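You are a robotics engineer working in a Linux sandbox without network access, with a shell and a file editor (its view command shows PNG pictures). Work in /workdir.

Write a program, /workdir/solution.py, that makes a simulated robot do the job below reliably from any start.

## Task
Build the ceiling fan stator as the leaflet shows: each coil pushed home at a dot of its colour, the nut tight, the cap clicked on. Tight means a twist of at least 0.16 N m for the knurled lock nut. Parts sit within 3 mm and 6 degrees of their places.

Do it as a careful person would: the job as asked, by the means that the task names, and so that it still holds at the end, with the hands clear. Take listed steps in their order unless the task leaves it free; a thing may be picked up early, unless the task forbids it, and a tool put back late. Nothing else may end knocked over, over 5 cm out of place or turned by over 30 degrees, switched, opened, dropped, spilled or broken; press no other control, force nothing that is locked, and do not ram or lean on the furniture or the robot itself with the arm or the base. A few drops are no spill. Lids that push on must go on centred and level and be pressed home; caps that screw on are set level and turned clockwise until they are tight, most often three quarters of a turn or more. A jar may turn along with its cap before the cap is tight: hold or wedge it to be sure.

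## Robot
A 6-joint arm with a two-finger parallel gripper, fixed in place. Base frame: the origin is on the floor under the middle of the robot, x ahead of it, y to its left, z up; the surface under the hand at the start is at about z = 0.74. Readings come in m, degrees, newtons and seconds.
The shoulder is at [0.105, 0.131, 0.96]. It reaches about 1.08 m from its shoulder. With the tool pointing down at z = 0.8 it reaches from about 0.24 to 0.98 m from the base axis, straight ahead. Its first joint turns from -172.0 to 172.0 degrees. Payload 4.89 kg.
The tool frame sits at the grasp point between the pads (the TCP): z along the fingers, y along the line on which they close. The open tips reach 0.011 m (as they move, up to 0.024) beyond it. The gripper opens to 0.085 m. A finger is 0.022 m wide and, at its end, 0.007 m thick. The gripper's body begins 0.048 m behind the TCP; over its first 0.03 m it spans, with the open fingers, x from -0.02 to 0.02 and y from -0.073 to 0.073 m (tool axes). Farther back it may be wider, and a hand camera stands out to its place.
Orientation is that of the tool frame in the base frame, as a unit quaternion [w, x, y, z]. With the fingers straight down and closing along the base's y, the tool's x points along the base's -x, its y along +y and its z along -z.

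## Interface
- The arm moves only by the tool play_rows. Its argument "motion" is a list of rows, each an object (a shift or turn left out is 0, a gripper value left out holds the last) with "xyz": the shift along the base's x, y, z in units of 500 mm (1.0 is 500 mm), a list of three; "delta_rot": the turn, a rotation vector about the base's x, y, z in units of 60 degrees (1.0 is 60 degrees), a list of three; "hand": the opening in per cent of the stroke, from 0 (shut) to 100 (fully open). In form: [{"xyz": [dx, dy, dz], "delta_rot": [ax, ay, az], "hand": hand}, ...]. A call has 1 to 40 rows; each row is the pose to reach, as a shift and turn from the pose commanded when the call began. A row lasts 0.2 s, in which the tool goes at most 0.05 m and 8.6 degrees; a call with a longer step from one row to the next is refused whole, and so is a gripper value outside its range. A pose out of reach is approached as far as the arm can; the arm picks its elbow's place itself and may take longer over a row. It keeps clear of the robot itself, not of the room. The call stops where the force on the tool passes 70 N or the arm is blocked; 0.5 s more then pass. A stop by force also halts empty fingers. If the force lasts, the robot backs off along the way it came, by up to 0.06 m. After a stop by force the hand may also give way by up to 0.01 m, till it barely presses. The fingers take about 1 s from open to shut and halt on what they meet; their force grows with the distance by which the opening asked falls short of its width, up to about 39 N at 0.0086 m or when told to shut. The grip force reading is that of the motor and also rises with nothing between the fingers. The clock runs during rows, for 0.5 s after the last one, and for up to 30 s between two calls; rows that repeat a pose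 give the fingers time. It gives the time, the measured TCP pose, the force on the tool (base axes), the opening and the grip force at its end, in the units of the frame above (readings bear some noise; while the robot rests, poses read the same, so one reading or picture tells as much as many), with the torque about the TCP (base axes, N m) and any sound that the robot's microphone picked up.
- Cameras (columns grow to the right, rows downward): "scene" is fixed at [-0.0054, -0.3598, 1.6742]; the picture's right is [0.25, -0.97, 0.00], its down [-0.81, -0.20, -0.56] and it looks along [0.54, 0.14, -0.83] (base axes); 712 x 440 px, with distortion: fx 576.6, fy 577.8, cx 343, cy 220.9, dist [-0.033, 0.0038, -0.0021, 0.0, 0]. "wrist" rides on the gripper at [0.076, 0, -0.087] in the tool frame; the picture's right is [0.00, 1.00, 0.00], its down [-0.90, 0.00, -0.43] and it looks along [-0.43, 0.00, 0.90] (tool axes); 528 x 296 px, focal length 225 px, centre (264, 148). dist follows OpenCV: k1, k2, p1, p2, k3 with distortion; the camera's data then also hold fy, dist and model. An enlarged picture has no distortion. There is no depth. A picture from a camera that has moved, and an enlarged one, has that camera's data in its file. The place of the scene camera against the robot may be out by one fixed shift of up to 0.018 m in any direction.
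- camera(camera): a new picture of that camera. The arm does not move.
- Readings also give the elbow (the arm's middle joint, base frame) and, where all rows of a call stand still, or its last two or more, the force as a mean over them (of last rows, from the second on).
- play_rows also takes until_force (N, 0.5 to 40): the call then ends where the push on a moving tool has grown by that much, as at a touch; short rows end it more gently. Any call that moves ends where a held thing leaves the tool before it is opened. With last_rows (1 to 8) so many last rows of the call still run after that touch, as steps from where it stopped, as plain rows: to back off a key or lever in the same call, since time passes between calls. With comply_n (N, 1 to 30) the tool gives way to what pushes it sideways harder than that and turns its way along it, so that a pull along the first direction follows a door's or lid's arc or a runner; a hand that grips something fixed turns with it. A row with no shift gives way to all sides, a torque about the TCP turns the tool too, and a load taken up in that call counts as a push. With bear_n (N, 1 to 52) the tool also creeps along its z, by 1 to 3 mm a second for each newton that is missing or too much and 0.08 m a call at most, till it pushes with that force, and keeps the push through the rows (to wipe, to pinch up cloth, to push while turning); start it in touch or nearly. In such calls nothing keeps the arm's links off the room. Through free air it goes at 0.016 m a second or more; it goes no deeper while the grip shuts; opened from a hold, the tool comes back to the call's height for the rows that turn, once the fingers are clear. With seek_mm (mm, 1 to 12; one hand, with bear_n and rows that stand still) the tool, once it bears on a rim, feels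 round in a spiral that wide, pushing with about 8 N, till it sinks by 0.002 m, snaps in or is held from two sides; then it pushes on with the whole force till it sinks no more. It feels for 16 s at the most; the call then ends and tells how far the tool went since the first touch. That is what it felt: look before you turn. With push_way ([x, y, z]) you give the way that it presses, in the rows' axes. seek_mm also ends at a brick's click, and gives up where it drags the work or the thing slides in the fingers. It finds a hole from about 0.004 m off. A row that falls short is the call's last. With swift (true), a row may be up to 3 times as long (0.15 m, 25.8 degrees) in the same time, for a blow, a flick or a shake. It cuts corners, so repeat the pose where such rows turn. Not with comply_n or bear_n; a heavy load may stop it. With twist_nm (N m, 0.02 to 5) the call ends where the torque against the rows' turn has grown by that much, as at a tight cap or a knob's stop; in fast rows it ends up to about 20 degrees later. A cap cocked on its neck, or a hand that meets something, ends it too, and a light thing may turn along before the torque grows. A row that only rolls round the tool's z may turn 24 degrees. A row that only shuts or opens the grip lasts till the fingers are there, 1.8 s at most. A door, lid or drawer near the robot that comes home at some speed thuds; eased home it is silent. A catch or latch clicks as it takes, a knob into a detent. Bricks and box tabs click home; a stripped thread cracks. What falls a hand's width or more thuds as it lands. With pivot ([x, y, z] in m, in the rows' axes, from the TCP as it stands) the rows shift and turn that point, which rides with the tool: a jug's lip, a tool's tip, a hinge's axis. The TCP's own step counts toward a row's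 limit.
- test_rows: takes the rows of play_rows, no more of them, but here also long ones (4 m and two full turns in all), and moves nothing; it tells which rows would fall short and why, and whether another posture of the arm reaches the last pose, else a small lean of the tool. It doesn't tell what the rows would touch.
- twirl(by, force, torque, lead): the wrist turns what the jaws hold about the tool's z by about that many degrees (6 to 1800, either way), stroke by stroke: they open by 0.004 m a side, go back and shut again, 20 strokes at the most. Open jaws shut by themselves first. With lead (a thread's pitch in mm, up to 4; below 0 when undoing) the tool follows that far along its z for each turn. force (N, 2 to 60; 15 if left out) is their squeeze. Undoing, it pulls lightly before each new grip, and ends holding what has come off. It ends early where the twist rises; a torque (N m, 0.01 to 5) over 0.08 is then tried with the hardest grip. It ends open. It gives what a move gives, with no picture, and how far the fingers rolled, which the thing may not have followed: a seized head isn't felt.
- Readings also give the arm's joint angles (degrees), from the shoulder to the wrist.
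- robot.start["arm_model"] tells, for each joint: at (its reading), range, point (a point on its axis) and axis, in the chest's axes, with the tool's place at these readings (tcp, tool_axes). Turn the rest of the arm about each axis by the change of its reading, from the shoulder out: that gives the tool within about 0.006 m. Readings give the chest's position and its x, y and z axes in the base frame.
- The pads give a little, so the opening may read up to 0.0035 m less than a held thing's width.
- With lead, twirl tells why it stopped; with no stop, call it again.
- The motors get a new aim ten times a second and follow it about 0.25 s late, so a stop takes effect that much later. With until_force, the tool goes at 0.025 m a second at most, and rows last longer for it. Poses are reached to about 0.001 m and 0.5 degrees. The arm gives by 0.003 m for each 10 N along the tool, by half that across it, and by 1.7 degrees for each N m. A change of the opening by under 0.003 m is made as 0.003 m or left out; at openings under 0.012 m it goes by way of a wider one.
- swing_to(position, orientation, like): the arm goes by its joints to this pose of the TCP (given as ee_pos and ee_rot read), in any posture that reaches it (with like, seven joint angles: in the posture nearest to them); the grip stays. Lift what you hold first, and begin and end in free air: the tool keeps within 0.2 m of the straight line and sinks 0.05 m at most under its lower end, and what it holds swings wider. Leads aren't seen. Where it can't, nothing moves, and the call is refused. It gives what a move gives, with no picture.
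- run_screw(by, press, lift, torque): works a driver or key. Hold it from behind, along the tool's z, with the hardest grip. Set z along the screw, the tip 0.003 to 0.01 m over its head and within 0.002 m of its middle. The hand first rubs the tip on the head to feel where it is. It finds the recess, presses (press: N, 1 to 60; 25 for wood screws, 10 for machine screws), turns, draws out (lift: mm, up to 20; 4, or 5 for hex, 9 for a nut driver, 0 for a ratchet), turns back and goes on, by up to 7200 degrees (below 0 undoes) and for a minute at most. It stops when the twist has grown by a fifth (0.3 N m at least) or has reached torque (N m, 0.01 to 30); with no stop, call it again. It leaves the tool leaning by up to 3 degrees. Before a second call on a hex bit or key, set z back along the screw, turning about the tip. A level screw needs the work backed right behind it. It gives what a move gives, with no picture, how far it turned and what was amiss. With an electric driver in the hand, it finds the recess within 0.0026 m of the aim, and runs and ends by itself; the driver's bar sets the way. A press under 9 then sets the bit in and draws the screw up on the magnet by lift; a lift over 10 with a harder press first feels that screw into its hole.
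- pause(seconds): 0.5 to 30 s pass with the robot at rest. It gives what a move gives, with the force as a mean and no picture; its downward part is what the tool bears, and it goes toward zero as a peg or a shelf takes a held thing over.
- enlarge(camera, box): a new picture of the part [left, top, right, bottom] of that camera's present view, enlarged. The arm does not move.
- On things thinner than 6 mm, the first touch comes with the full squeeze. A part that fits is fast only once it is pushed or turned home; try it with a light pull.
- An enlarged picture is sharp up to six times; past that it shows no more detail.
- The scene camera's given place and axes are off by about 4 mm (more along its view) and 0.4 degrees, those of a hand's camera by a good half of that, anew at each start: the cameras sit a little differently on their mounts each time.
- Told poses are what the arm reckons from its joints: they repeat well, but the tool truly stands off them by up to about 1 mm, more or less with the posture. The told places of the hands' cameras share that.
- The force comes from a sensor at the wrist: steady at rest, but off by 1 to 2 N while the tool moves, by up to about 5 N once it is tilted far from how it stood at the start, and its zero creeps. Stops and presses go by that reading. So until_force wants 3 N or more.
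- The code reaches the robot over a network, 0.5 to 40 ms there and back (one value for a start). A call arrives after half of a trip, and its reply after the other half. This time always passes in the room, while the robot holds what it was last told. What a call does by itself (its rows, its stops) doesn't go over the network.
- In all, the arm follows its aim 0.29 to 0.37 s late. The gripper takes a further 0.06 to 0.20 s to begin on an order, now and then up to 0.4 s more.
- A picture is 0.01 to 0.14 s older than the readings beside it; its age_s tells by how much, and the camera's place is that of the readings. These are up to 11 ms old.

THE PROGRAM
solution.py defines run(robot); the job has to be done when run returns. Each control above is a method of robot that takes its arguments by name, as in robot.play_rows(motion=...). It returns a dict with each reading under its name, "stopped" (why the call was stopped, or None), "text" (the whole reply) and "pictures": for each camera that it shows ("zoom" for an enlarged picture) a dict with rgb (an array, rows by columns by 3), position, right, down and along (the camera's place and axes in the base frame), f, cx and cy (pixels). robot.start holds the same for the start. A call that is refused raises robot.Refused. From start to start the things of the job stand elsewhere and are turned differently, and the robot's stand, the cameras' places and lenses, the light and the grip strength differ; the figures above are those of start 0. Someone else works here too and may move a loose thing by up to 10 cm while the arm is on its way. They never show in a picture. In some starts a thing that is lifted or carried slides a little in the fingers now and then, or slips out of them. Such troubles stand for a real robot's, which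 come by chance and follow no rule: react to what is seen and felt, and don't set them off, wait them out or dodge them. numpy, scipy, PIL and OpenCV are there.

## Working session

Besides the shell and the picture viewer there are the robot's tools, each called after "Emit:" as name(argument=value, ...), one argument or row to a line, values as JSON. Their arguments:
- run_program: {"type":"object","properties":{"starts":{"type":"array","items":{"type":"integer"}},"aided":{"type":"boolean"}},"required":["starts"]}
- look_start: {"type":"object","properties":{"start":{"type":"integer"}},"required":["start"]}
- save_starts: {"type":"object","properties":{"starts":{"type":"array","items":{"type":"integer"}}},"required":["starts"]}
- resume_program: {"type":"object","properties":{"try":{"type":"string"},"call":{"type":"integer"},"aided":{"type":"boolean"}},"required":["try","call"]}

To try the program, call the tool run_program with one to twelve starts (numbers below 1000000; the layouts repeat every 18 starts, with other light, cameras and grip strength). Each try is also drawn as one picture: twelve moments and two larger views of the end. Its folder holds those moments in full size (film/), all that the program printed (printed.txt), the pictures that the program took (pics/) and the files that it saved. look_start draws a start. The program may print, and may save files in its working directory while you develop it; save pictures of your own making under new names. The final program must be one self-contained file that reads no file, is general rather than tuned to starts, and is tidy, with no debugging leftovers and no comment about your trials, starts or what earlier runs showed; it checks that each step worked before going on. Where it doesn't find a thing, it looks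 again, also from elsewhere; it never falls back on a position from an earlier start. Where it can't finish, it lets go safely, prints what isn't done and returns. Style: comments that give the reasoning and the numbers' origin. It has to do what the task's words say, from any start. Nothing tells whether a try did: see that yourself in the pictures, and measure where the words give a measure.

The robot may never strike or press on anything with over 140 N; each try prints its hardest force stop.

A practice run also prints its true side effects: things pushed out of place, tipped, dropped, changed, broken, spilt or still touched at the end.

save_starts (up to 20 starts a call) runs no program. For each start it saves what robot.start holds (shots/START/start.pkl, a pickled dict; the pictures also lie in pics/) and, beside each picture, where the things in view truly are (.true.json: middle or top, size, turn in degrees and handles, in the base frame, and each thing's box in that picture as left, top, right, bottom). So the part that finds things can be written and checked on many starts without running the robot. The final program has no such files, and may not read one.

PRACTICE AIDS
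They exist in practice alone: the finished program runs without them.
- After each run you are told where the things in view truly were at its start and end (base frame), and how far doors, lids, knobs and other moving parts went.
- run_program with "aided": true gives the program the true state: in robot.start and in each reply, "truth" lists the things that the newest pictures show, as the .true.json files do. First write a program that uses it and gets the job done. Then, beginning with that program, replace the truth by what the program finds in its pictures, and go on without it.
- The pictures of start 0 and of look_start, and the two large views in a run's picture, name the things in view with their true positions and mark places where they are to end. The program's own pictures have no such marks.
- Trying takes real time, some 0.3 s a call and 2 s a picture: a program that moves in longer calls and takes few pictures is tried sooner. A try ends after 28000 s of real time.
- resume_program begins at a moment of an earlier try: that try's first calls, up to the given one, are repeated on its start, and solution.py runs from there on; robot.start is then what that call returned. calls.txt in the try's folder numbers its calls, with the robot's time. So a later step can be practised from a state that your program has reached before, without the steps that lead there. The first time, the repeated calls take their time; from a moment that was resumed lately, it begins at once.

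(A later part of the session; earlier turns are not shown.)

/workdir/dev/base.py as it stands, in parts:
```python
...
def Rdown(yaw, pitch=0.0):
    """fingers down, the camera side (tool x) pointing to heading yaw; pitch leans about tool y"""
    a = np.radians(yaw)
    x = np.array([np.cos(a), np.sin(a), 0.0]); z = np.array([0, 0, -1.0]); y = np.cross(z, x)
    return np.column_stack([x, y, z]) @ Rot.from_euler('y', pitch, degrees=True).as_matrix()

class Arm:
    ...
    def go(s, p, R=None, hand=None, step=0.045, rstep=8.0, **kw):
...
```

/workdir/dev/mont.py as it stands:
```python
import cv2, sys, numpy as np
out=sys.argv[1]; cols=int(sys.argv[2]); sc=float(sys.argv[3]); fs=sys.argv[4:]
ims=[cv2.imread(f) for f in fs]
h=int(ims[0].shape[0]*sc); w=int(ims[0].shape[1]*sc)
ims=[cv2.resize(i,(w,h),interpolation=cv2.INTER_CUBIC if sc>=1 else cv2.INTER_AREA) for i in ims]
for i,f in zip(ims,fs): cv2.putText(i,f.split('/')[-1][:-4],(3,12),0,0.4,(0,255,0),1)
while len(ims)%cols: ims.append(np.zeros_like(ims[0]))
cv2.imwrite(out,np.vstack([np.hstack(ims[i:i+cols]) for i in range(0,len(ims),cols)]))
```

View /workdir/pics/a.png

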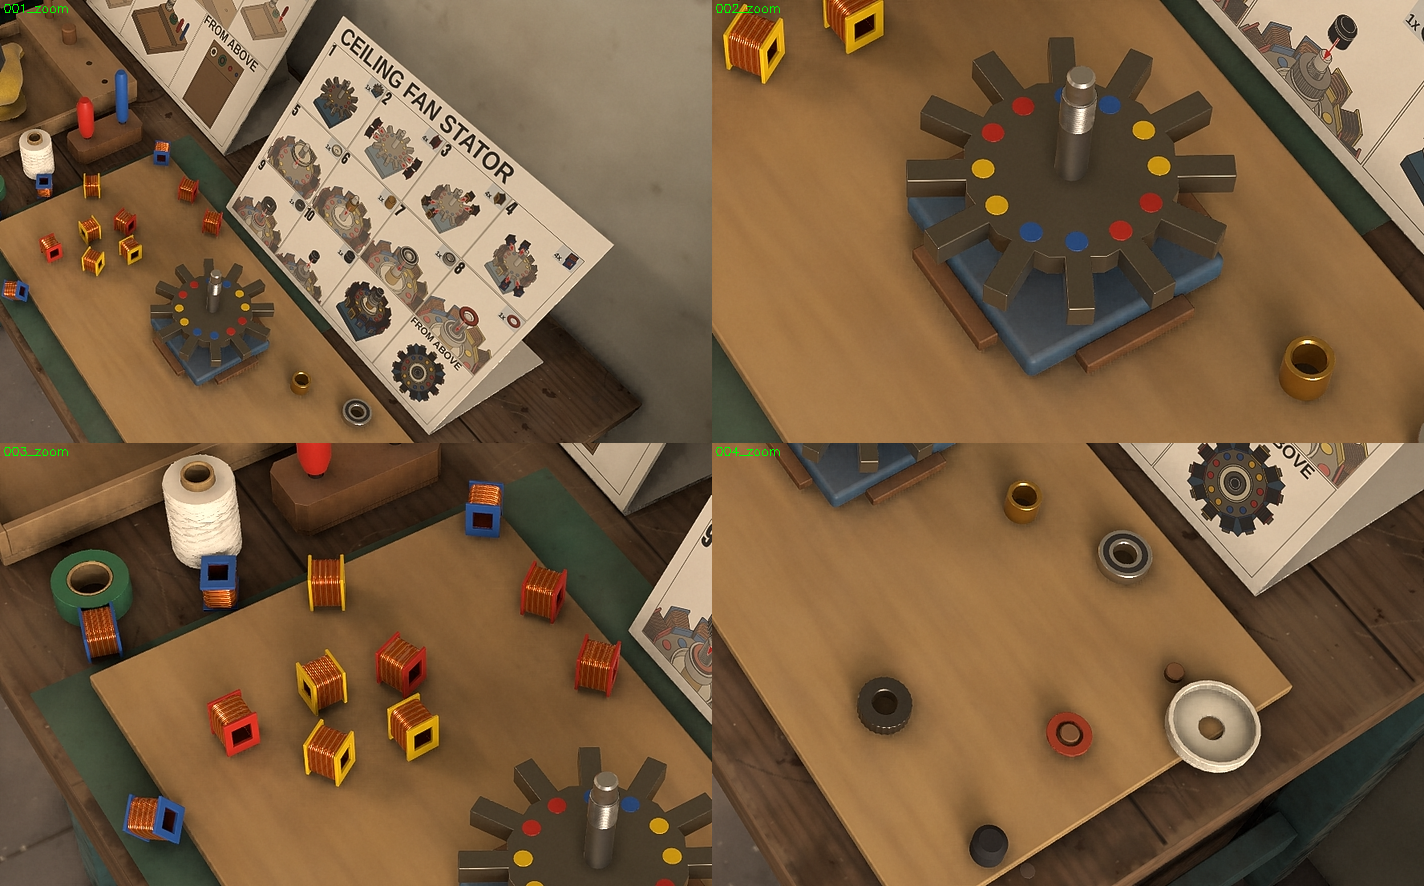

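View /workdir/pics/b.png

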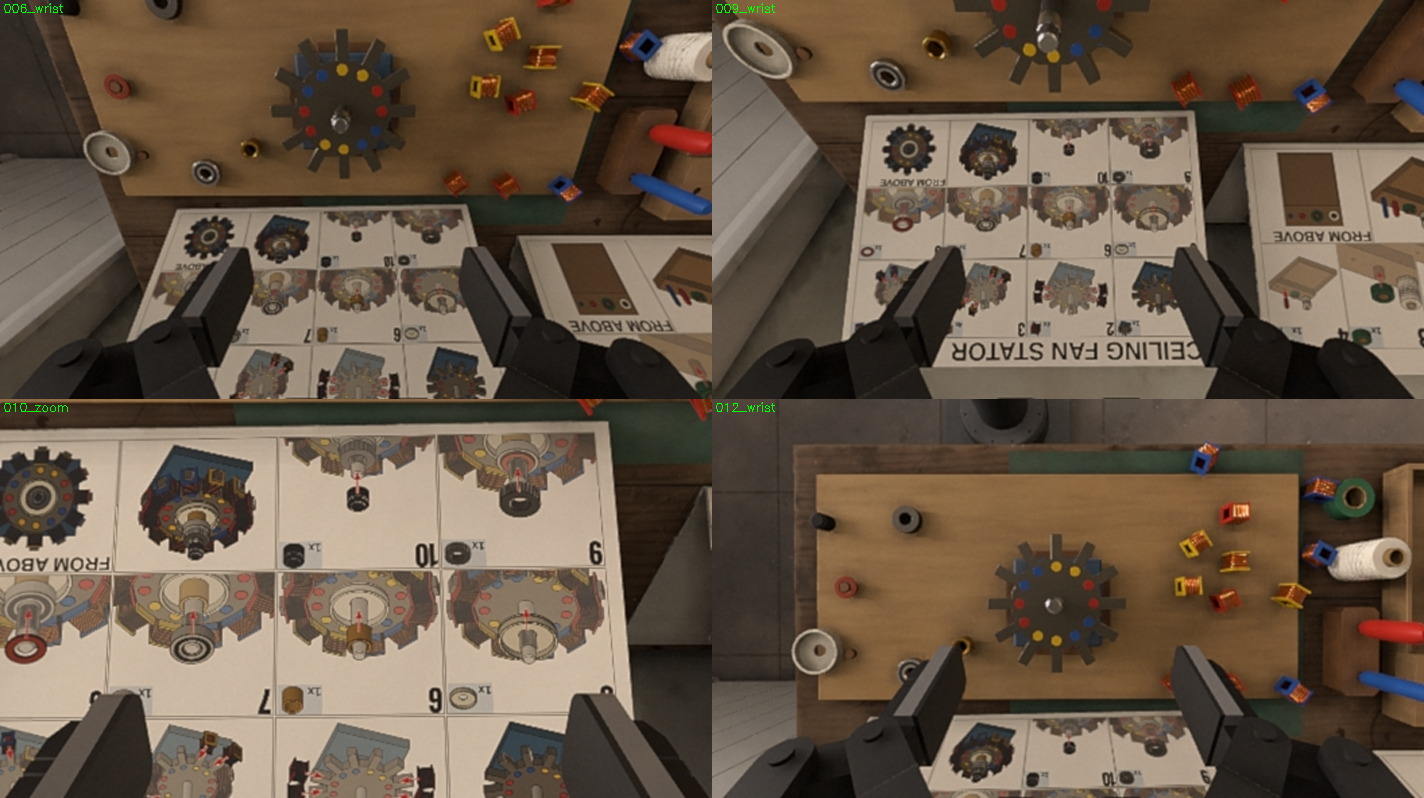

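```bash
cd /workdir; cat dev/base.py > solution.py; cat >> solution.py <<'EOF'

def run(robot):
    a = Arm(robot)
    r = a.go([0.62, -0.32, 1.08], Rdown(135, 0))
    r = a.go([0.60, -0.30, 1.08], Rdown(-45+1, 0))
    r = a.go([0.56, -0.26, 1.00], Rdown(-45+1, 70)); print(r['text'])
    r = robot.camera(camera='wrist')
    r = a.go([0.58, -0.28, 0.97], Rdown(-45+1, 60)); print(r['text'])
    r = robot.camera(camera='wrist')
EOF
python3 - <<'EOF'
import sys; sys.path.insert(0,'/workdir/dev')
from base import *
print(Rdown(135,25)[:,2], Rdown(-45,25)[:,2])
EOF
cat dev/base.py > solution.py; cat >> solution.py <<'EOF'

def run(robot):
    a = Arm(robot)
    r = a.go([0.62, -0.32, 1.08], Rdown(135, 0))
    r = a.go([0.66, -0.36, 1.03], Rdown(135, -10), hand=0.085)
    r = robot.camera(camera='wrist')
    for cx, cy in [(474,74),(510,110),(545,145),(590,183),(447,120),(478,150),(510,187),(552,225),(420,155),(452,190),(490,215),(527,255)]:
        robot.enlarge(camera='scene', box=[cx-59, cy-37, cx+59, cy+37])
EOF
sed -i 's/    r = a.go(\[0.62, -0.32, 1.08\].*$//; s/    r = a.go(\[0.66, -0.36.*$//' solution.py
```

```text
[-0.29883624  0.29883624 -0.90630779] [ 0.29883624 -0.29883624 -0.90630779]
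```

Emit:
run_program(
  starts=[0],
)

```text
start 0: the program ran to its end; ended at 0 s after 13 calls; force stops 0; side effects: none; picture: runs/003_start0/film.png
truly, at the start (base frame, m): red coil middle [0.767, -0.279, 0.766], turned 87.0 degrees; red coil middle [0.817, -0.235, 0.766], turned 82.0 degrees; yellow coil middle [0.793, -0.101, 0.766], turned -75.0 degrees; yellow coil middle [0.694, -0.182, 0.766], turned 48.0 degrees; blue coil middle [0.732, 0.03, 0.751], turned 118.0 degrees; blue coil middle [0.789, -0.03, 0.751], turned -121.0 degrees; red coil middle [0.672, -0.078, 0.766], turned -135.0 degrees; red coil middle [0.739, -0.163, 0.766], turned -113.0 degrees; yellow coil middle [0.664, -0.139, 0.766], turned 78.0 degrees; yellow coil middle [0.714, -0.12, 0.766], turned -45.0 degrees; blue coil middle [0.878, -0.182, 0.766], turned 7.0 degrees; blue coil middle [0.598, -0.052, 0.76], turned 87.0 degrees; joint cup middle [0.421, -0.57, 0.757], turned 126.0 degrees; shaft spacer middle [0.548, -0.433, 0.762], turned -78.0 degrees; shaft bearing middle [0.525, -0.504, 0.757], turned -135.0 degrees; fibre washer middle [0.392, -0.484, 0.763], turned -135.0 degrees
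truly, at the end (base frame, m): red coil middle [0.767, -0.279, 0.766], turned 87.0 degrees; red coil middle [0.817, -0.235, 0.766], turned 82.0 degrees; yellow coil middle [0.793, -0.101, 0.766], turned -75.0 degrees; yellow coil middle [0.694, -0.182, 0.766], turned 48.0 degrees; blue coil middle [0.732, 0.03, 0.751], turned 118.0 degrees; blue coil middle [0.789, -0.03, 0.751], turned -121.0 degrees; red coil middle [0.672, -0.078, 0.766], turned -135.0 degrees; red coil middle [0.739, -0.163, 0.766], turned -113.0 degrees; yellow coil middle [0.664, -0.139, 0.766], turned 78.0 degrees; yellow coil middle [0.714, -0.12, 0.766], turned -45.0 degrees; blue coil middle [0.878, -0.182, 0.766], turned 7.0 degrees; blue coil middle [0.598, -0.052, 0.76], turned 87.0 degrees; joint cup middle [0.421, -0.57, 0.757], turned 126.0 degrees; shaft spacer middle [0.548, -0.433, 0.762], turned -78.0 degrees; shaft bearing middle [0.525, -0.504, 0.757], turned -135.0 degrees; fibre washer middle [0.392, -0.484, 0.763], turned -135.0 degrees
```

```bash
cd /workdir; python3 dev/mont.py pics/a.png 3 0.8 runs/003_start0/pics/*_zoom.png
```

```text
(no output)
```

View /workdir/pics/a.png

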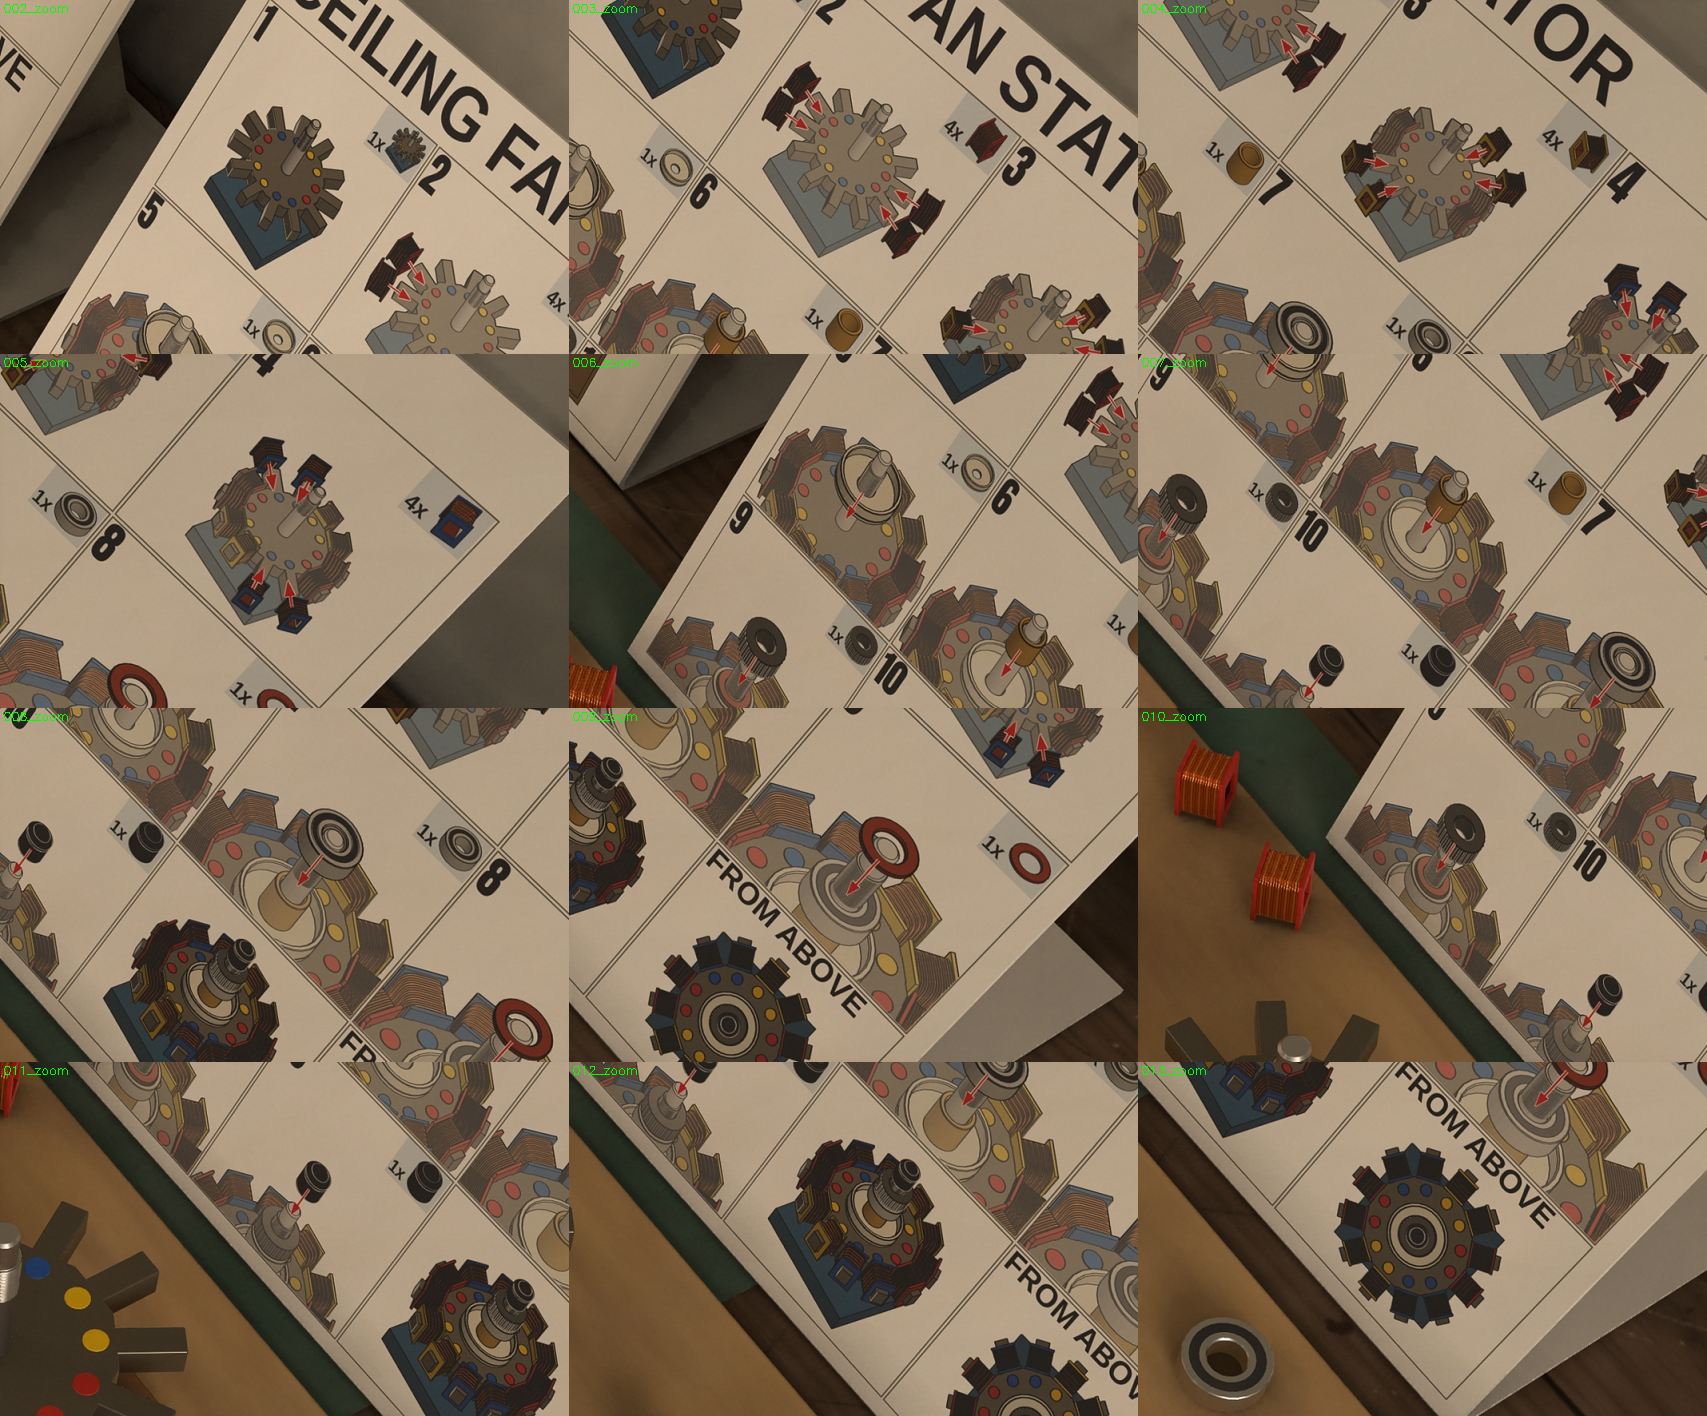

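```bash
cd /workdir
cat > dev/cam.py <<'EOF'
import json, cv2, numpy as np
def load(f):
    d=json.load(open(f[:-4]+'.json')); d={k:(np.array(v) if isinstance(v,list) else v) for k,v in d.items()}
    d['rgb']=cv2.imread(f)[...,::-1].copy(); return d
def ray(p,u,v):
    return p['along']+p['right']*(u-p['cx'])/p['f']+p['down']*(v-p['cy'])/p['f']
def onz(p,u,v,z):
    r=ray(p,u,v); return p['position']+r*(z-p['position'][2])/r[2]
def tri(obs):
    A=np.zeros((3,3)); b=np.zeros(3)
    for p,u,v in obs:
        r=ray(p,u,v); r/=np.linalg.norm(r); M=np.eye(3)-np.outer(r,r); A+=M; b+=M@p['position']
    return np.linalg.solve(A,b)
def proj(p,X):
    d=np.asarray(X)-p['position']; z=d@p['along']
    return np.stack([p['cx']+p['f']*(d@p['right'])/z,p['cy']+p['f']*(d@p['down'])/z],-1)
EOF
python3 - <<'EOF'
import sys; sys.path.insert(0,'/workdir/dev')
from cam import *
a=load('/workdir/runs/002_start0/pics/006_wrist.png'); b=load('/workdir/runs/002_start0/pics/012_wrist.png'); c=load('/workdir/runs/002_start0/pics/009_wrist.png')
k=1.35
print(tri([(a,340/k,122/k),(b,(1053-712)/k,(605-399)/k),(c,(1047-712)/k,41/k)]))
print(tri([(a,342/k,70/k),(b,(1056-712)/k,(566-399)/k)]))
print(tri([(a,343/k,149/k),(b,(1056-712)/k,(641-399)/k)]))
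print(onz(b,(906-712)/k,(519-399)/k,.765),onz(b,(822-712)/k,(520-399)/k,.77))
EOF
```

```text
[ 0.59177698 -0.30944092  0.88808471]
[ 0.56535888 -0.28288896  0.83124144]
[ 0.61981805 -0.3384082   0.82106758]
[ 0.38679811 -0.37001913  0.765     ] [ 0.3182001  -0.44212892  0.77      ]
```

Emit:
save_starts(
  starts=[18,19,34,36,1000,500001],
)

```text
shots/18: start.pkl, pics/000_scene.true.json, pics/000_wrist.true.json
shots/19: start.pkl, pics/000_scene.true.json, pics/000_wrist.true.json
shots/34: start.pkl, pics/000_scene.true.json, pics/000_wrist.true.json
shots/36: start.pkl, pics/000_scene.true.json, pics/000_wrist.true.json
shots/1000: start.pkl, pics/000_scene.true.json, pics/000_wrist.true.json
shots/500001: start.pkl, pics/000_scene.true.json, pics/000_wrist.true.json
```

```bash
cd /workdir; python3 -c "
import json,pickle
for i in (0,18,36,1,19,16,34,1000,10,500001,15):
    d=pickle.load(open(f'shots/{i}/start.pkl','rb'))
    t=json.load(open(f'shots/{i}/pics/000_scene.true.json'))['things']
    print(i,i%18,d['ee_pos'],d['pictures']['scene']['position'],d['pictures']['scene']['f'],d['pictures']['wrist']['f'],[(x['centre'][:2],x['yaw']) for x in t[:3]+t[-2:]])
"
cat dev/base.py > solution.py; cat >> solution.py <<'EOF'

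def view(a, target, dist, yaw, lean):
    """camera looks at target; lean = angle of the view from vertical"""
    R = Rdown(yaw, 25.5 - lean)
    along = R @ np.array([-0.43, 0, 0.903])
    p = np.array(target) - along * dist - R @ np.array([0.076, 0, -0.087])
    r = a.go(p, R)
    return r

def run(robot):
    a = Arm(robot)
    c = [0.592, -0.310, 0.825]
    a.go([0.6, -0.3, 1.1])
    for yaw, lean in [(225, 0), (180, 25), (135, 0), (135, 25), (90, 25), (45, 0), (45, 25)]:
        r = view(a, c, 0.22, yaw, lean); print(r['ee_pos'], r['joint angles'], r['stopped'])
        robot.camera(camera='wrist')
        robot.enlarge(camera='wrist', box=[264-176, 148-99, 264+176, 148+99])
    a.go([0.6, -0.3, 1.1])
    r = view(a, [0.592, -0.310, 0.83], 0.25, 135, 60); print(r['ee_pos'], r['joint angles'], r['stopped'])
    robot.enlarge(camera='wrist', box=[264-132, 148-74, 264+132, 148+74])
    robot.enlarge(camera='scene', box=[0, 0, 712, 440])
EOF
```

```text
0 0 [0.5596, -0.0299, 1.1256] [-0.0054 -0.3598  1.6742] 576.6 225.3 [([0.767, -0.279], 87.0), ([0.817, -0.235], 82.0), ([0.793, -0.101], -75.0), ([0.525, -0.504], -135.0), ([0.392, -0.484], -135.0)]
18 0 [0.5457, -0.1282, 1.1117] [-0.1913 -0.5104  1.4213] 522.8 225.3 [([0.767, -0.279], 87.0), ([0.817, -0.235], 82.0), ([0.793, -0.101], -75.0), ([0.525, -0.504], -135.0), ([0.392, -0.484], -135.0)]
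36 0 [0.2826, -0.4841, 1.1344] [0.5975 0.4676 1.5195] 492.4 225.3 [([0.767, -0.279], 87.0), ([0.817, -0.235], 82.0), ([0.793, -0.101], -75.0), ([0.525, -0.504], -135.0), ([0.392, -0.484], -135.0)]
1 1 [0.3088, -0.3519, 1.072] [0.6611 0.5701 1.5008] 526.1 225.3 [([0.749, -0.183], -90.0), ([0.799, -0.134], -45.0), ([0.795, -0.053], -135.0), ([0.472, -0.312], -82.0), ([0.392, -0.414], -135.0)]
19 1 [0.3396, -0.4583, 1.0854] [0.7416 0.5658 1.4354] 508.1 225.3 [([0.749, -0.183], -90.0), ([0.799, -0.134], -45.0), ([0.795, -0.053], -135.0), ([0.472, -0.312], -82.0), ([0.392, -0.414], -135.0)]
16 16 [0.4224, -0.3688, 1.1728] [0.5594 0.6504 1.8708] 593.0 225.3 [([0.826, -0.2], 36.0), ([0.879, -0.176], -97.0), ([0.905, -0.048], 1.0), ([0.366, -0.388], 17.0), ([0.463, -0.414], -135.0)]
34 16 [0.3701, -0.5098, 1.0842] [0.6045 0.3532 1.6522] 447.4 225.3 [([0.826, -0.199], 36.0), ([0.879, -0.176], -97.0), ([0.905, -0.048], 1.0), ([0.366, -0.388], 17.0), ([0.463, -0.414], -135.0)]
1000 10 [0.6113, -0.0551, 1.0961] [-0.076  -0.3784  1.4429] 549.1 225.3 [([0.824, -0.163], -59.0), ([0.87, -0.135], -45.0), ([0.88, -0.077], -9.0), ([0.544, -0.306], -59.0), ([0.463, -0.414], -135.0)]
10 10 [0.6166, -0.0932, 1.1387] [0.9808 0.4734 1.413 ] 485.6 225.3 [([0.824, -0.163], -59.0), ([0.87, -0.134], -45.0), ([0.88, -0.076], -9.0), ([0.544, -0.305], -59.0), ([0.463, -0.414], -135.0)]
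500001 15 [0.3127, -0.3884, 1.0752] [0.7857 0.4177 1.4823] 494.1 225.3 [([0.911, -0.276], -34.0), ([0.944, -0.234], 118.0), ([0.955, -0.124], 126.0), ([0.593, -0.39], 56.0), ([0.534, -0.484], -135.0)]
15 15 [0.565, -0.1522, 1.0932] [0.8121 0.2528 1.6303] 454.9 225.3 [([0.911, -0.276], -34.0), ([0.944, -0.234], 118.0), ([0.955, -0.125], 126.0), ([0.592, -0.39], 56.0), ([0.534, -0.484], -135.0)]
```

Emit:
run_program(
  starts=[0],
)

```text
start 0: the program ran to its end; ended at 22 s after 26 calls; force stops 0; side effects: none; picture: runs/005_start0/film.png
truly, at the start (base frame, m): red coil middle [0.767, -0.279, 0.766], turned 87.0 degrees; red coil middle [0.817, -0.235, 0.766], turned 82.0 degrees; yellow coil middle [0.793, -0.101, 0.766], turned -75.0 degrees; yellow coil middle [0.694, -0.182, 0.766], turned 48.0 degrees; blue coil middle [0.732, 0.03, 0.751], turned 118.0 degrees; blue coil middle [0.789, -0.03, 0.751], turned -121.0 degrees; red coil middle [0.672, -0.078, 0.766], turned -135.0 degrees; red coil middle [0.739, -0.163, 0.766], turned -113.0 degrees; yellow coil middle [0.664, -0.139, 0.766], turned 78.0 degrees; yellow coil middle [0.714, -0.12, 0.766], turned -45.0 degrees; blue coil middle [0.878, -0.182, 0.766], turned 7.0 degrees; blue coil middle [0.598, -0.052, 0.76], turned 87.0 degrees; joint cup middle [0.421, -0.57, 0.757], turned 126.0 degrees; shaft spacer middle [0.548, -0.433, 0.762], turned -78.0 degrees; shaft bearing middle [0.525, -0.504, 0.757], turned -135.0 degrees; fibre washer middle [0.392, -0.484, 0.763], turned -135.0 degrees
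truly, at the end (base frame, m): red coil middle [0.767, -0.279, 0.766], turned 87.0 degrees; red coil middle [0.817, -0.235, 0.766], turned 82.0 degrees; yellow coil middle [0.793, -0.101, 0.766], turned -75.0 degrees; yellow coil middle [0.694, -0.182, 0.766], turned 48.0 degrees; blue coil middle [0.789, -0.03, 0.751], turned -121.0 degrees; red coil middle [0.672, -0.078, 0.766], turned -135.0 degrees; red coil middle [0.739, -0.163, 0.766], turned -113.0 degrees; yellow coil middle [0.664, -0.139, 0.766], turned 78.0 degrees; yellow coil middle [0.714, -0.12, 0.766], turned -45.0 degrees; blue coil middle [0.878, -0.182, 0.766], turned 7.0 degrees; blue coil middle [0.598, -0.052, 0.76], turned 87.0 degrees; joint cup middle [0.421, -0.57, 0.757], turned 126.0 degrees; shaft spacer middle [0.548, -0.433, 0.762], turned -78.0 degrees; shaft bearing middle [0.525, -0.504, 0.757], turned -135.0 degrees; fibre washer middle [0.392, -0.484, 0.763], turned -135.0 degrees; knurled lock nut middle [0.385, -0.371, 0.758], turned -135.0 degrees
[0.6144, -0.2881, 0.9337] [-30.5, 27.9, 0.0, 88.1, 109.0, 114.6, -73.8] None
[0.5737, -0.3108, 0.936] [-43.9, 19.2, 0.0, 98.6, 117.6, 90.4, -43.8] None
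[0.6131, -0.332, 0.9342] [-43.2, 38.5, 0.0, 65.8, 78.8, 89.3, 1.8] None
[0.5787, -0.2974, 0.9372] [-42.8, 19.0, 0.0, 98.6, 116.9, 89.9, 2.4] None
[0.5915, -0.2925, 0.9363] [-41.8, 20.0, 0.0, 97.4, 116.9, 89.6, 48.4] None
[0.5696, -0.3327, 0.9336] [-56.0, 19.7, 0.0, 100.8, 115.2, 64.9, 78.1] None
[0.6045, -0.2976, 0.9365] [-41.4, 21.3, 0.0, 95.6, 117.2, 89.3, 93.9] None
[0.5178, -0.2363, 0.9264] [-41.4, 6.0, 0.0, 137.0, 177.4, 92.0, 2.9] None
```

```bash
cd /workdir; d=$(ls -d runs/* | tail -1); cat $d/printed.txt; python3 dev/mont.py pics/a.png 3 1 $d/pics/*_zoom.png
```

```text
[0.6144, -0.2881, 0.9337] [-30.5, 27.9, 0.0, 88.1, 109.0, 114.6, -73.8] None
[0.5737, -0.3108, 0.936] [-43.9, 19.2, 0.0, 98.6, 117.6, 90.4, -43.8] None
[0.6131, -0.332, 0.9342] [-43.2, 38.5, 0.0, 65.8, 78.8, 89.3, 1.8] None
[0.5787, -0.2974, 0.9372] [-42.8, 19.0, 0.0, 98.6, 116.9, 89.9, 2.4] None
[0.5915, -0.2925, 0.9363] [-41.8, 20.0, 0.0, 97.4, 116.9, 89.6, 48.4] None
[0.5696, -0.3327, 0.9336] [-56.0, 19.7, 0.0, 100.8, 115.2, 64.9, 78.1] None
[0.6045, -0.2976, 0.9365] [-41.4, 21.3, 0.0, 95.6, 117.2, 89.3, 93.9] None
[0.5178, -0.2363, 0.9264] [-41.4, 6.0, 0.0, 137.0, 177.4, 92.0, 2.9] None
```

View /workdir/pics/a.png

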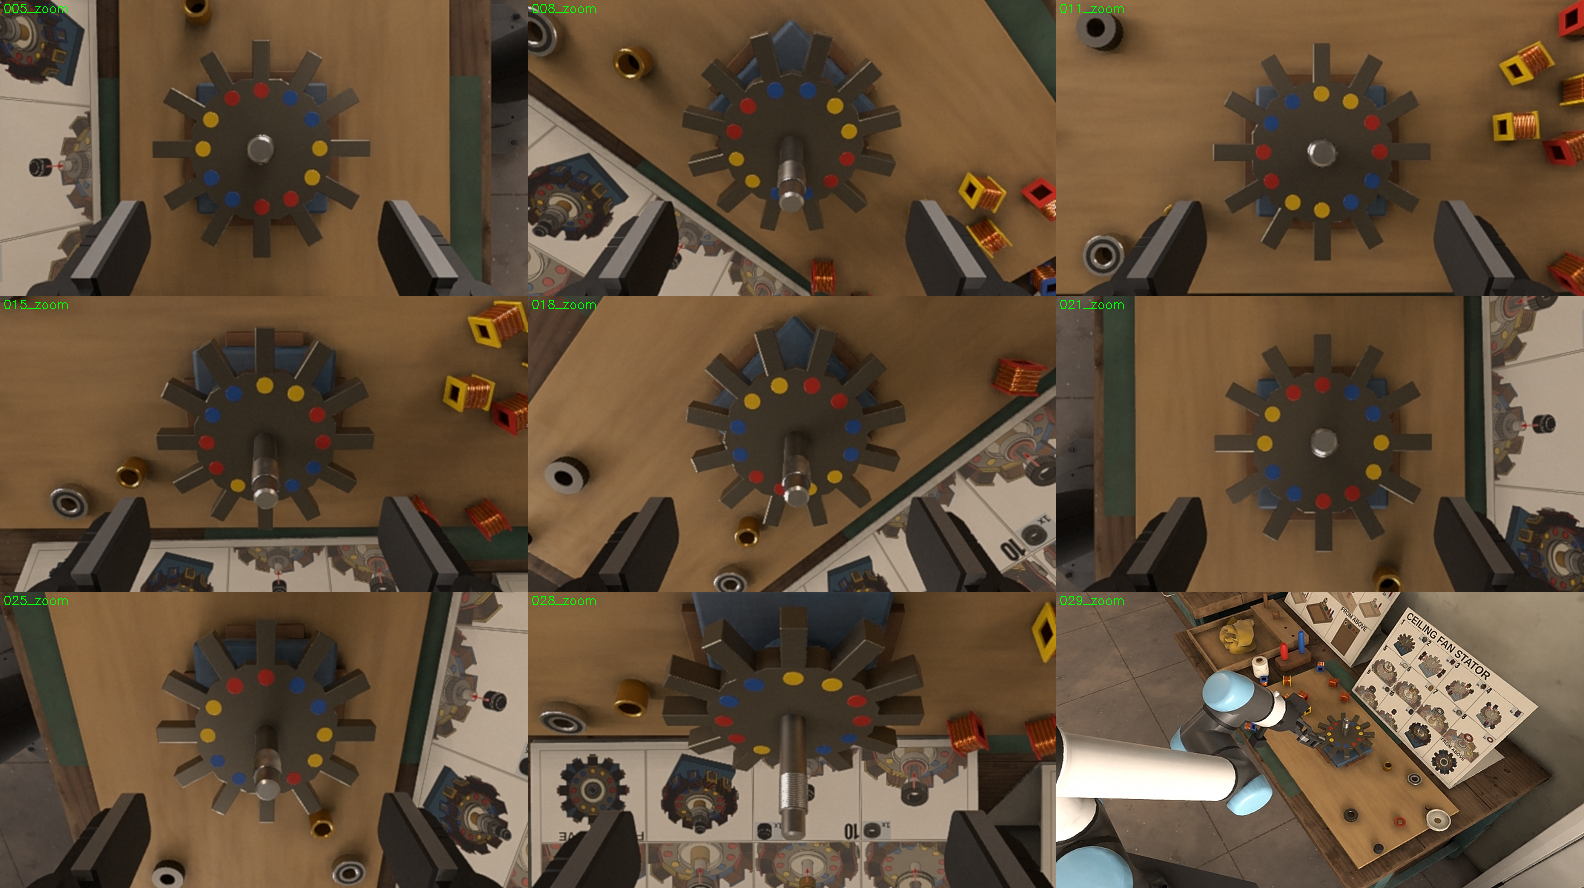

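```bash
cd /workdir; cat > dev/ba1.py <<'EOF'
import sys,glob; sys.path.insert(0,'/workdir/dev')
from cam import *
from scipy.optimize import least_squares
from scipy.spatial.transform import Rotation as Rot
fs=sorted(glob.glob('runs/005_start0/pics/*_zoom.png'))[:8]
P=[load(f) for f in fs]
def dots(p,c):
    hsv=cv2.cvtColor(p['rgb'],cv2.COLOR_RGB2HSV); rgb=p['rgb'].astype(float)
    r,g,b=rgb[...,0],rgb[...,1],rgb[...,2]
    out=[]
    for name,sc in (('r',r-g-25),('y',g-b-45),('b',b-r-12)):
        m=(sc>0).astype(np.uint8)
        if name=='r': m&=(g<r*0.5)
        n,lab,st,cen=cv2.connectedComponentsWithStats(m)
        for i in range(1,n):
            if 60<st[i,4]<330:
                X=onz(p,*cen[i],c[2]); d=np.linalg.norm(X[:2]-c[:2])
                if 0.032<d<0.046: out.append((name,cen[i],st[i,4],np.degrees(np.arctan2(X[1]-c[1],X[0]-c[0]))))
    return out
c=np.array([0.592,-0.310,0.825])
obs=[]
for i,p in enumerate(P):
    D=dots(p,c); med=np.median([d[2] for d in D])
    D=[d for d in D if d[2]>0.7*med]
    print(i,[(d[0],int(d[2]),round(d[3])) for d in D])
    for d in D: obs.append((i,round((d[3]-15)/30),d[1]))
def corr(p,x):
    R=np.column_stack([p['right'],p['down'],p['along']]); q=dict(p)
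    q['position']=p['position']+R@x[:3]; R=R@Rot.from_rotvec(x[3:6]).as_matrix()
    q['right'],q['down'],q['along']=R.T; return q
def res(x):
    Q=[corr(p,x) for p in P]; o=[]
    for i,k,uv in obs:
        a=x[10]+np.radians(15+30*k); X=x[6:9]+x[9]*np.array([np.cos(a),np.sin(a),0])
        o.append(proj(Q[i],X)-uv)
    return np.concatenate([np.ravel(o),x[:3]/0.01*0.3,x[3:6]/0.02*0.3])
x0=np.r_[np.zeros(6),c,0.039,0]
s=least_squares(res,x0,loss='soft_l1',f_scale=0.3)
print(s.x[:3]*1000,np.degrees(s.x[3:6]),s.x[6:10],np.degrees(s.x[10]),np.sqrt(np.mean(s.fun**2)))
J=s.jac; print(np.sqrt(np.diag(np.linalg.inv(J.T@J)))*0.3*1000)
r=s.fun[:-6].reshape(-1,2)
for i in range(len(P)): m=[o[0]==i for o in obs]; print(i,r[m].mean(0).round(2),r[m].std(0).round(2))
np.save('dev/x005.npy',s.x)
EOF
python3 dev/ba1.py
```

```text
0 [('r', 186, -132), ('r', 194, -103), ('r', 206, 73), ('r', 210, 42), ('y', 203, -74), ('y', 203, -46), ('y', 193, 137), ('y', 204, 105), ('b', 192, -161), ('b', 190, 168), ('b', 201, -18), ('b', 201, 11)]
1 [('r', 212, -137), ('r', 192, -109), ('r', 179, 80), ('r', 155, 48), ('y', 217, 140), ('y', 198, 111), ('y', 172, -81), ('y', 162, -50), ('b', 229, -164), ('b', 230, 168)]
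2 [('r', 191, 74), ('r', 190, -133), ('r', 196, 44), ('r', 200, -104), ('y', 200, 135), ('y', 201, 104), ('y', 198, -74), ('y', 204, -45), ('b', 188, 166), ('b', 190, -164), ('b', 202, 14), ('b', 203, -15)]
3 [('r', 210, 79), ('r', 188, -139), ('r', 184, 50), ('r', 165, -109), ('y', 226, 135), ('y', 219, 107), ('y', 149, -77), ('b', 216, 163), ('b', 203, -169), ('b', 156, 19), ('b', 149, -12)]
4 [('r', 228, 74), ('r', 214, 47), ('r', 152, -137), ('y', 229, 101), ('y', 213, 129), ('y', 163, -39), ('b', 184, 20), ('b', 188, 159), ('b', 170, -9), ('b', 168, -170)]
5 [('r', 192, 42), ('r', 191, 71), ('r', 201, -101), ('r', 199, -132), ('y', 195, 102), ('y', 198, 133), ('y', 199, -43), ('y', 196, -72), ('b', 192, 13), ('b', 197, -15), ('b', 190, 165), ('b', 193, -163)]
6 [('r', 226, 42), ('r', 210, 69), ('r', 138, -97), ('y', 195, 97), ('y', 184, -38), ('y', 174, 127), ('y', 162, -66), ('b', 213, 16), ('b', 200, -10), ('b', 147, 159), ('b', 135, -166)]
7 [('r', 193, 90), ('r', 149, -156), ('r', 152, 66), ('b', 188, 179), ('b', 118, 37)]
[  -2.36136778    1.67482358 -128.36393069] [ 0.04872241  0.39282837 -0.4186072 ] [ 0.5947796  -0.31188325  0.81293548  0.06231984] 0.534375535769483 3.788217743091012
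[ 1.53247289  1.45121684 36.97670788  3.95616074  4.23813501  9.31928967
  0.30587364  0.14743065  1.11548834  6.58290632  9.6283459 ]
0 [0.11 0.1 ] [0.08 0.09]
1 [-0.21  0.5 ] [0.04 0.11]
2 [-0.23 -0.34] [0.13 0.1 ]
3 [0.22 0.02] [0.1  0.12]
4 [-0.3   0.17] [0.1  0.09]
5 [ 0.11 -0.05] [0.08 0.1 ]
6 [ 0.11 -0.  ] [0.05 0.08]
7 [  3.14 -14.89] [15.98  1.51]
```

```bash
cd /workdir; sed -i 's/c=np.array(\[0.592,-0.310,0.825\])/c=np.array([0.593,-0.311,0.815])/' dev/ba1.py; python3 dev/ba1.py | tail -12
```

```text
7 [('r', 193, 75), ('r', 149, -134), ('r', 152, 45), ('r', 121, -104), ('y', 235, 134), ('y', 230, 104), ('y', 118, -74), ('b', 214, 165), ('b', 188, -165), ('b', 118, 15), ('b', 108, -15)]
[ 0.55748382  0.16026424 -3.77753604] [-0.23894093 -0.13299537 -0.09525842] [ 0.59374495 -0.31146477  0.8160462   0.04023528] 0.15205876700073565 0.20503714811255308
[0.61208313 0.52515707 3.72459044 2.21885275 2.61561522 4.07852681
 0.04611395 0.03776513 0.18778748 0.66780351 4.42289648]
0 [0.23 0.01] [0.1  0.08]
1 [-0.06  0.06] [0.08 0.12]
2 [-0.04  0.2 ] [0.1 0.1]
3 [ 0.13 -0.23] [0.06 0.13]
4 [-0.1  -0.03] [0.11 0.11]
5 [ 0.28 -0.01] [0.07 0.1 ]
6 [-0.16 -0.24] [0.08 0.07]
7 [-0.29  0.17] [0.26 0.2 ]
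```

```bash
cd /workdir; cat >> dev/base.py <<'EOF'

def view(a, target, dist, yaw, lean, hand=None):
    """camera looks at target; lean = angle of the view from vertical"""
    R = Rdown(yaw, 25.5 - lean)
    along = R @ np.array([-0.43, 0, 0.903])
    p = np.array(target) - along * dist - R @ np.array([0.076, 0, -0.087])
    return a.go(p, R, hand=hand)

def zoom(robot, k, u=264, v=148):
    return robot.enlarge(camera='wrist', box=[u-264/k, v-148/k, u+264/k, v+148/k])
EOF
cat dev/base.py > solution.py; cat >> solution.py <<'EOF'

def run(robot):
    import time
    a = Arm(robot)
    c = np.array([0.5937, -0.3115, 0.816])
    a.go([0.6, -0.3, 1.1])
    view(a, c, 0.33, 135, 0); zoom(robot, 2.5)
    view(a, c, 0.33, 200, 25); zoom(robot, 2.5)
    view(a, c, 0.19, 135, 0); zoom(robot, 1.4)
    e = np.array([-0.7071, 0.7071, 0])
    view(a, c + e * 0.06, 0.15, 135, 0); zoom(robot, 4)
    view(a, c + e * 0.06, 0.15, 135, 45); zoom(robot, 3)
    a.go([0.52, -0.24, 1.0])
    view(a, c + [0, 0, 0.035], 0.25, 135, 60); zoom(robot, 3)
    a.go([0.52, -0.24, 1.0])
    # coil close-ups
    k = [0.664, -0.139, 0.766]
    view(a, k, 0.17, 168, 0); zoom(robot, 5)
    view(a, k, 0.17, 168, 40); zoom(robot, 5)
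    view(a, k, 0.17, 78, 40); zoom(robot, 5)
    a.go([0.52, -0.24, 1.0])
    for k in ([0.421, -0.57, 0.757], [0.548, -0.433, 0.762], [0.525, -0.504, 0.757], [0.392, -0.484, 0.763], [0.385, -0.371, 0.758], [0.318, -0.442, 0.76]):
        view(a, k, 0.2, 135, 0); zoom(robot, 4.5)
        view(a, k, 0.2, 135, 45); zoom(robot, 4.5)
    a.go([0.3, -0.3, 1.15], Rdown(135))
    s = robot.start['pictures']['scene']
    def sz(X, k):
        d = np.array(X) - s['position']; z = d @ s['along']
        u = s['cx'] + s['f'] * (d @ s['right']) / z; v = s['cy'] + s['f'] * (d @ s['down']) / z
        robot.enlarge(camera='scene', box=[u - 356 / k, v - 220 / k, u + 356 / k, v + 220 / k])
    for yaw, pit, h in ((194, -50, 0.085), (194, -50, 0.03), (104, 0, 0.03)):
        a.go([0.4, -0.35, 1.0], Rdown(yaw, pit), hand=h); r = a.go(a.p, hand=h); print(r['opening'])
        sz(a.p - a.R[:, 2] * 0.06, 2.6)
EOF
```

```text
(no output)
```

Emit:
run_program(
  starts=[0],
)

```text
start 0: the program ran to its end; ended at 60 s after 56 calls; force stops 0; side effects: none; picture: runs/006_start0/film.png
truly, at the start (base frame, m): red coil middle [0.767, -0.279, 0.766], turned 87.0 degrees; red coil middle [0.817, -0.235, 0.766], turned 82.0 degrees; yellow coil middle [0.793, -0.101, 0.766], turned -75.0 degrees; yellow coil middle [0.694, -0.182, 0.766], turned 48.0 degrees; blue coil middle [0.732, 0.03, 0.751], turned 118.0 degrees; blue coil middle [0.789, -0.03, 0.751], turned -121.0 degrees; red coil middle [0.672, -0.078, 0.766], turned -135.0 degrees; red coil middle [0.739, -0.163, 0.766], turned -113.0 degrees; yellow coil middle [0.664, -0.139, 0.766], turned 78.0 degrees; yellow coil middle [0.714, -0.12, 0.766], turned -45.0 degrees; blue coil middle [0.878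, -0.182, 0.766], turned 7.0 degrees; blue coil middle [0.598, -0.052, 0.76], turned 87.0 degrees; joint cup middle [0.421, -0.57, 0.757], turned 126.0 degrees; shaft spacer middle [0.548, -0.433, 0.762], turned -78.0 degrees; shaft bearing middle [0.525, -0.504, 0.757], turned -135.0 degrees; fibre washer middle [0.392, -0.484, 0.763], turned -135.0 degrees
truly, at the end (base frame, m): red coil middle [0.767, -0.279, 0.766], turned 87.0 degrees; yellow coil middle [0.694, -0.182, 0.766], turned 48.0 degrees; blue coil middle [0.732, 0.03, 0.751], turned 118.0 degrees; blue coil middle [0.878, -0.182, 0.766], turned 7.0 degrees; blue coil middle [0.598, -0.052, 0.76], turned 87.0 degrees; joint cup middle [0.421, -0.57, 0.757], turned 126.0 degrees; shaft spacer middle [0.548, -0.433, 0.762], turned -78.0 degrees; shaft bearing middle [0.525, -0.504, 0.757], turned -135.0 degrees; fibre washer middle [0.392, -0.484, 0.763], turned -135.0 degrees; knurled lock nut middle [0.385, -0.371, 0.758], turned -135.0 degrees; shaft cap middle [0.313, -0.448, 0.761], turned -151.0 degrees; ceiling fan core middle [0.594, -0.311, 0.819], turned -135.0 degrees; ceiling fan board middle [0.58, -0.297, 0.753], turned -135.0 degrees; ceiling fan leaflet middle [0.74, -0.508, 0.873], turned -134.0 degrees
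0.0851
0.0304
0.0304
```

```bash
cd /workdir; d=$(ls -d runs/* | tail -1); echo $d; fs=($d/pics/*_zoom.png); python3 dev/mont.py pics/a.png 3 1 ${fs[@]:0:9};  python3 dev/mont.py pics/b.png 3 1 ${fs[@]:9:12}; python3 dev/mont.py pics/c.png 2 1 ${fs[@]:21:3}
```

```text
runs/006_start0
```

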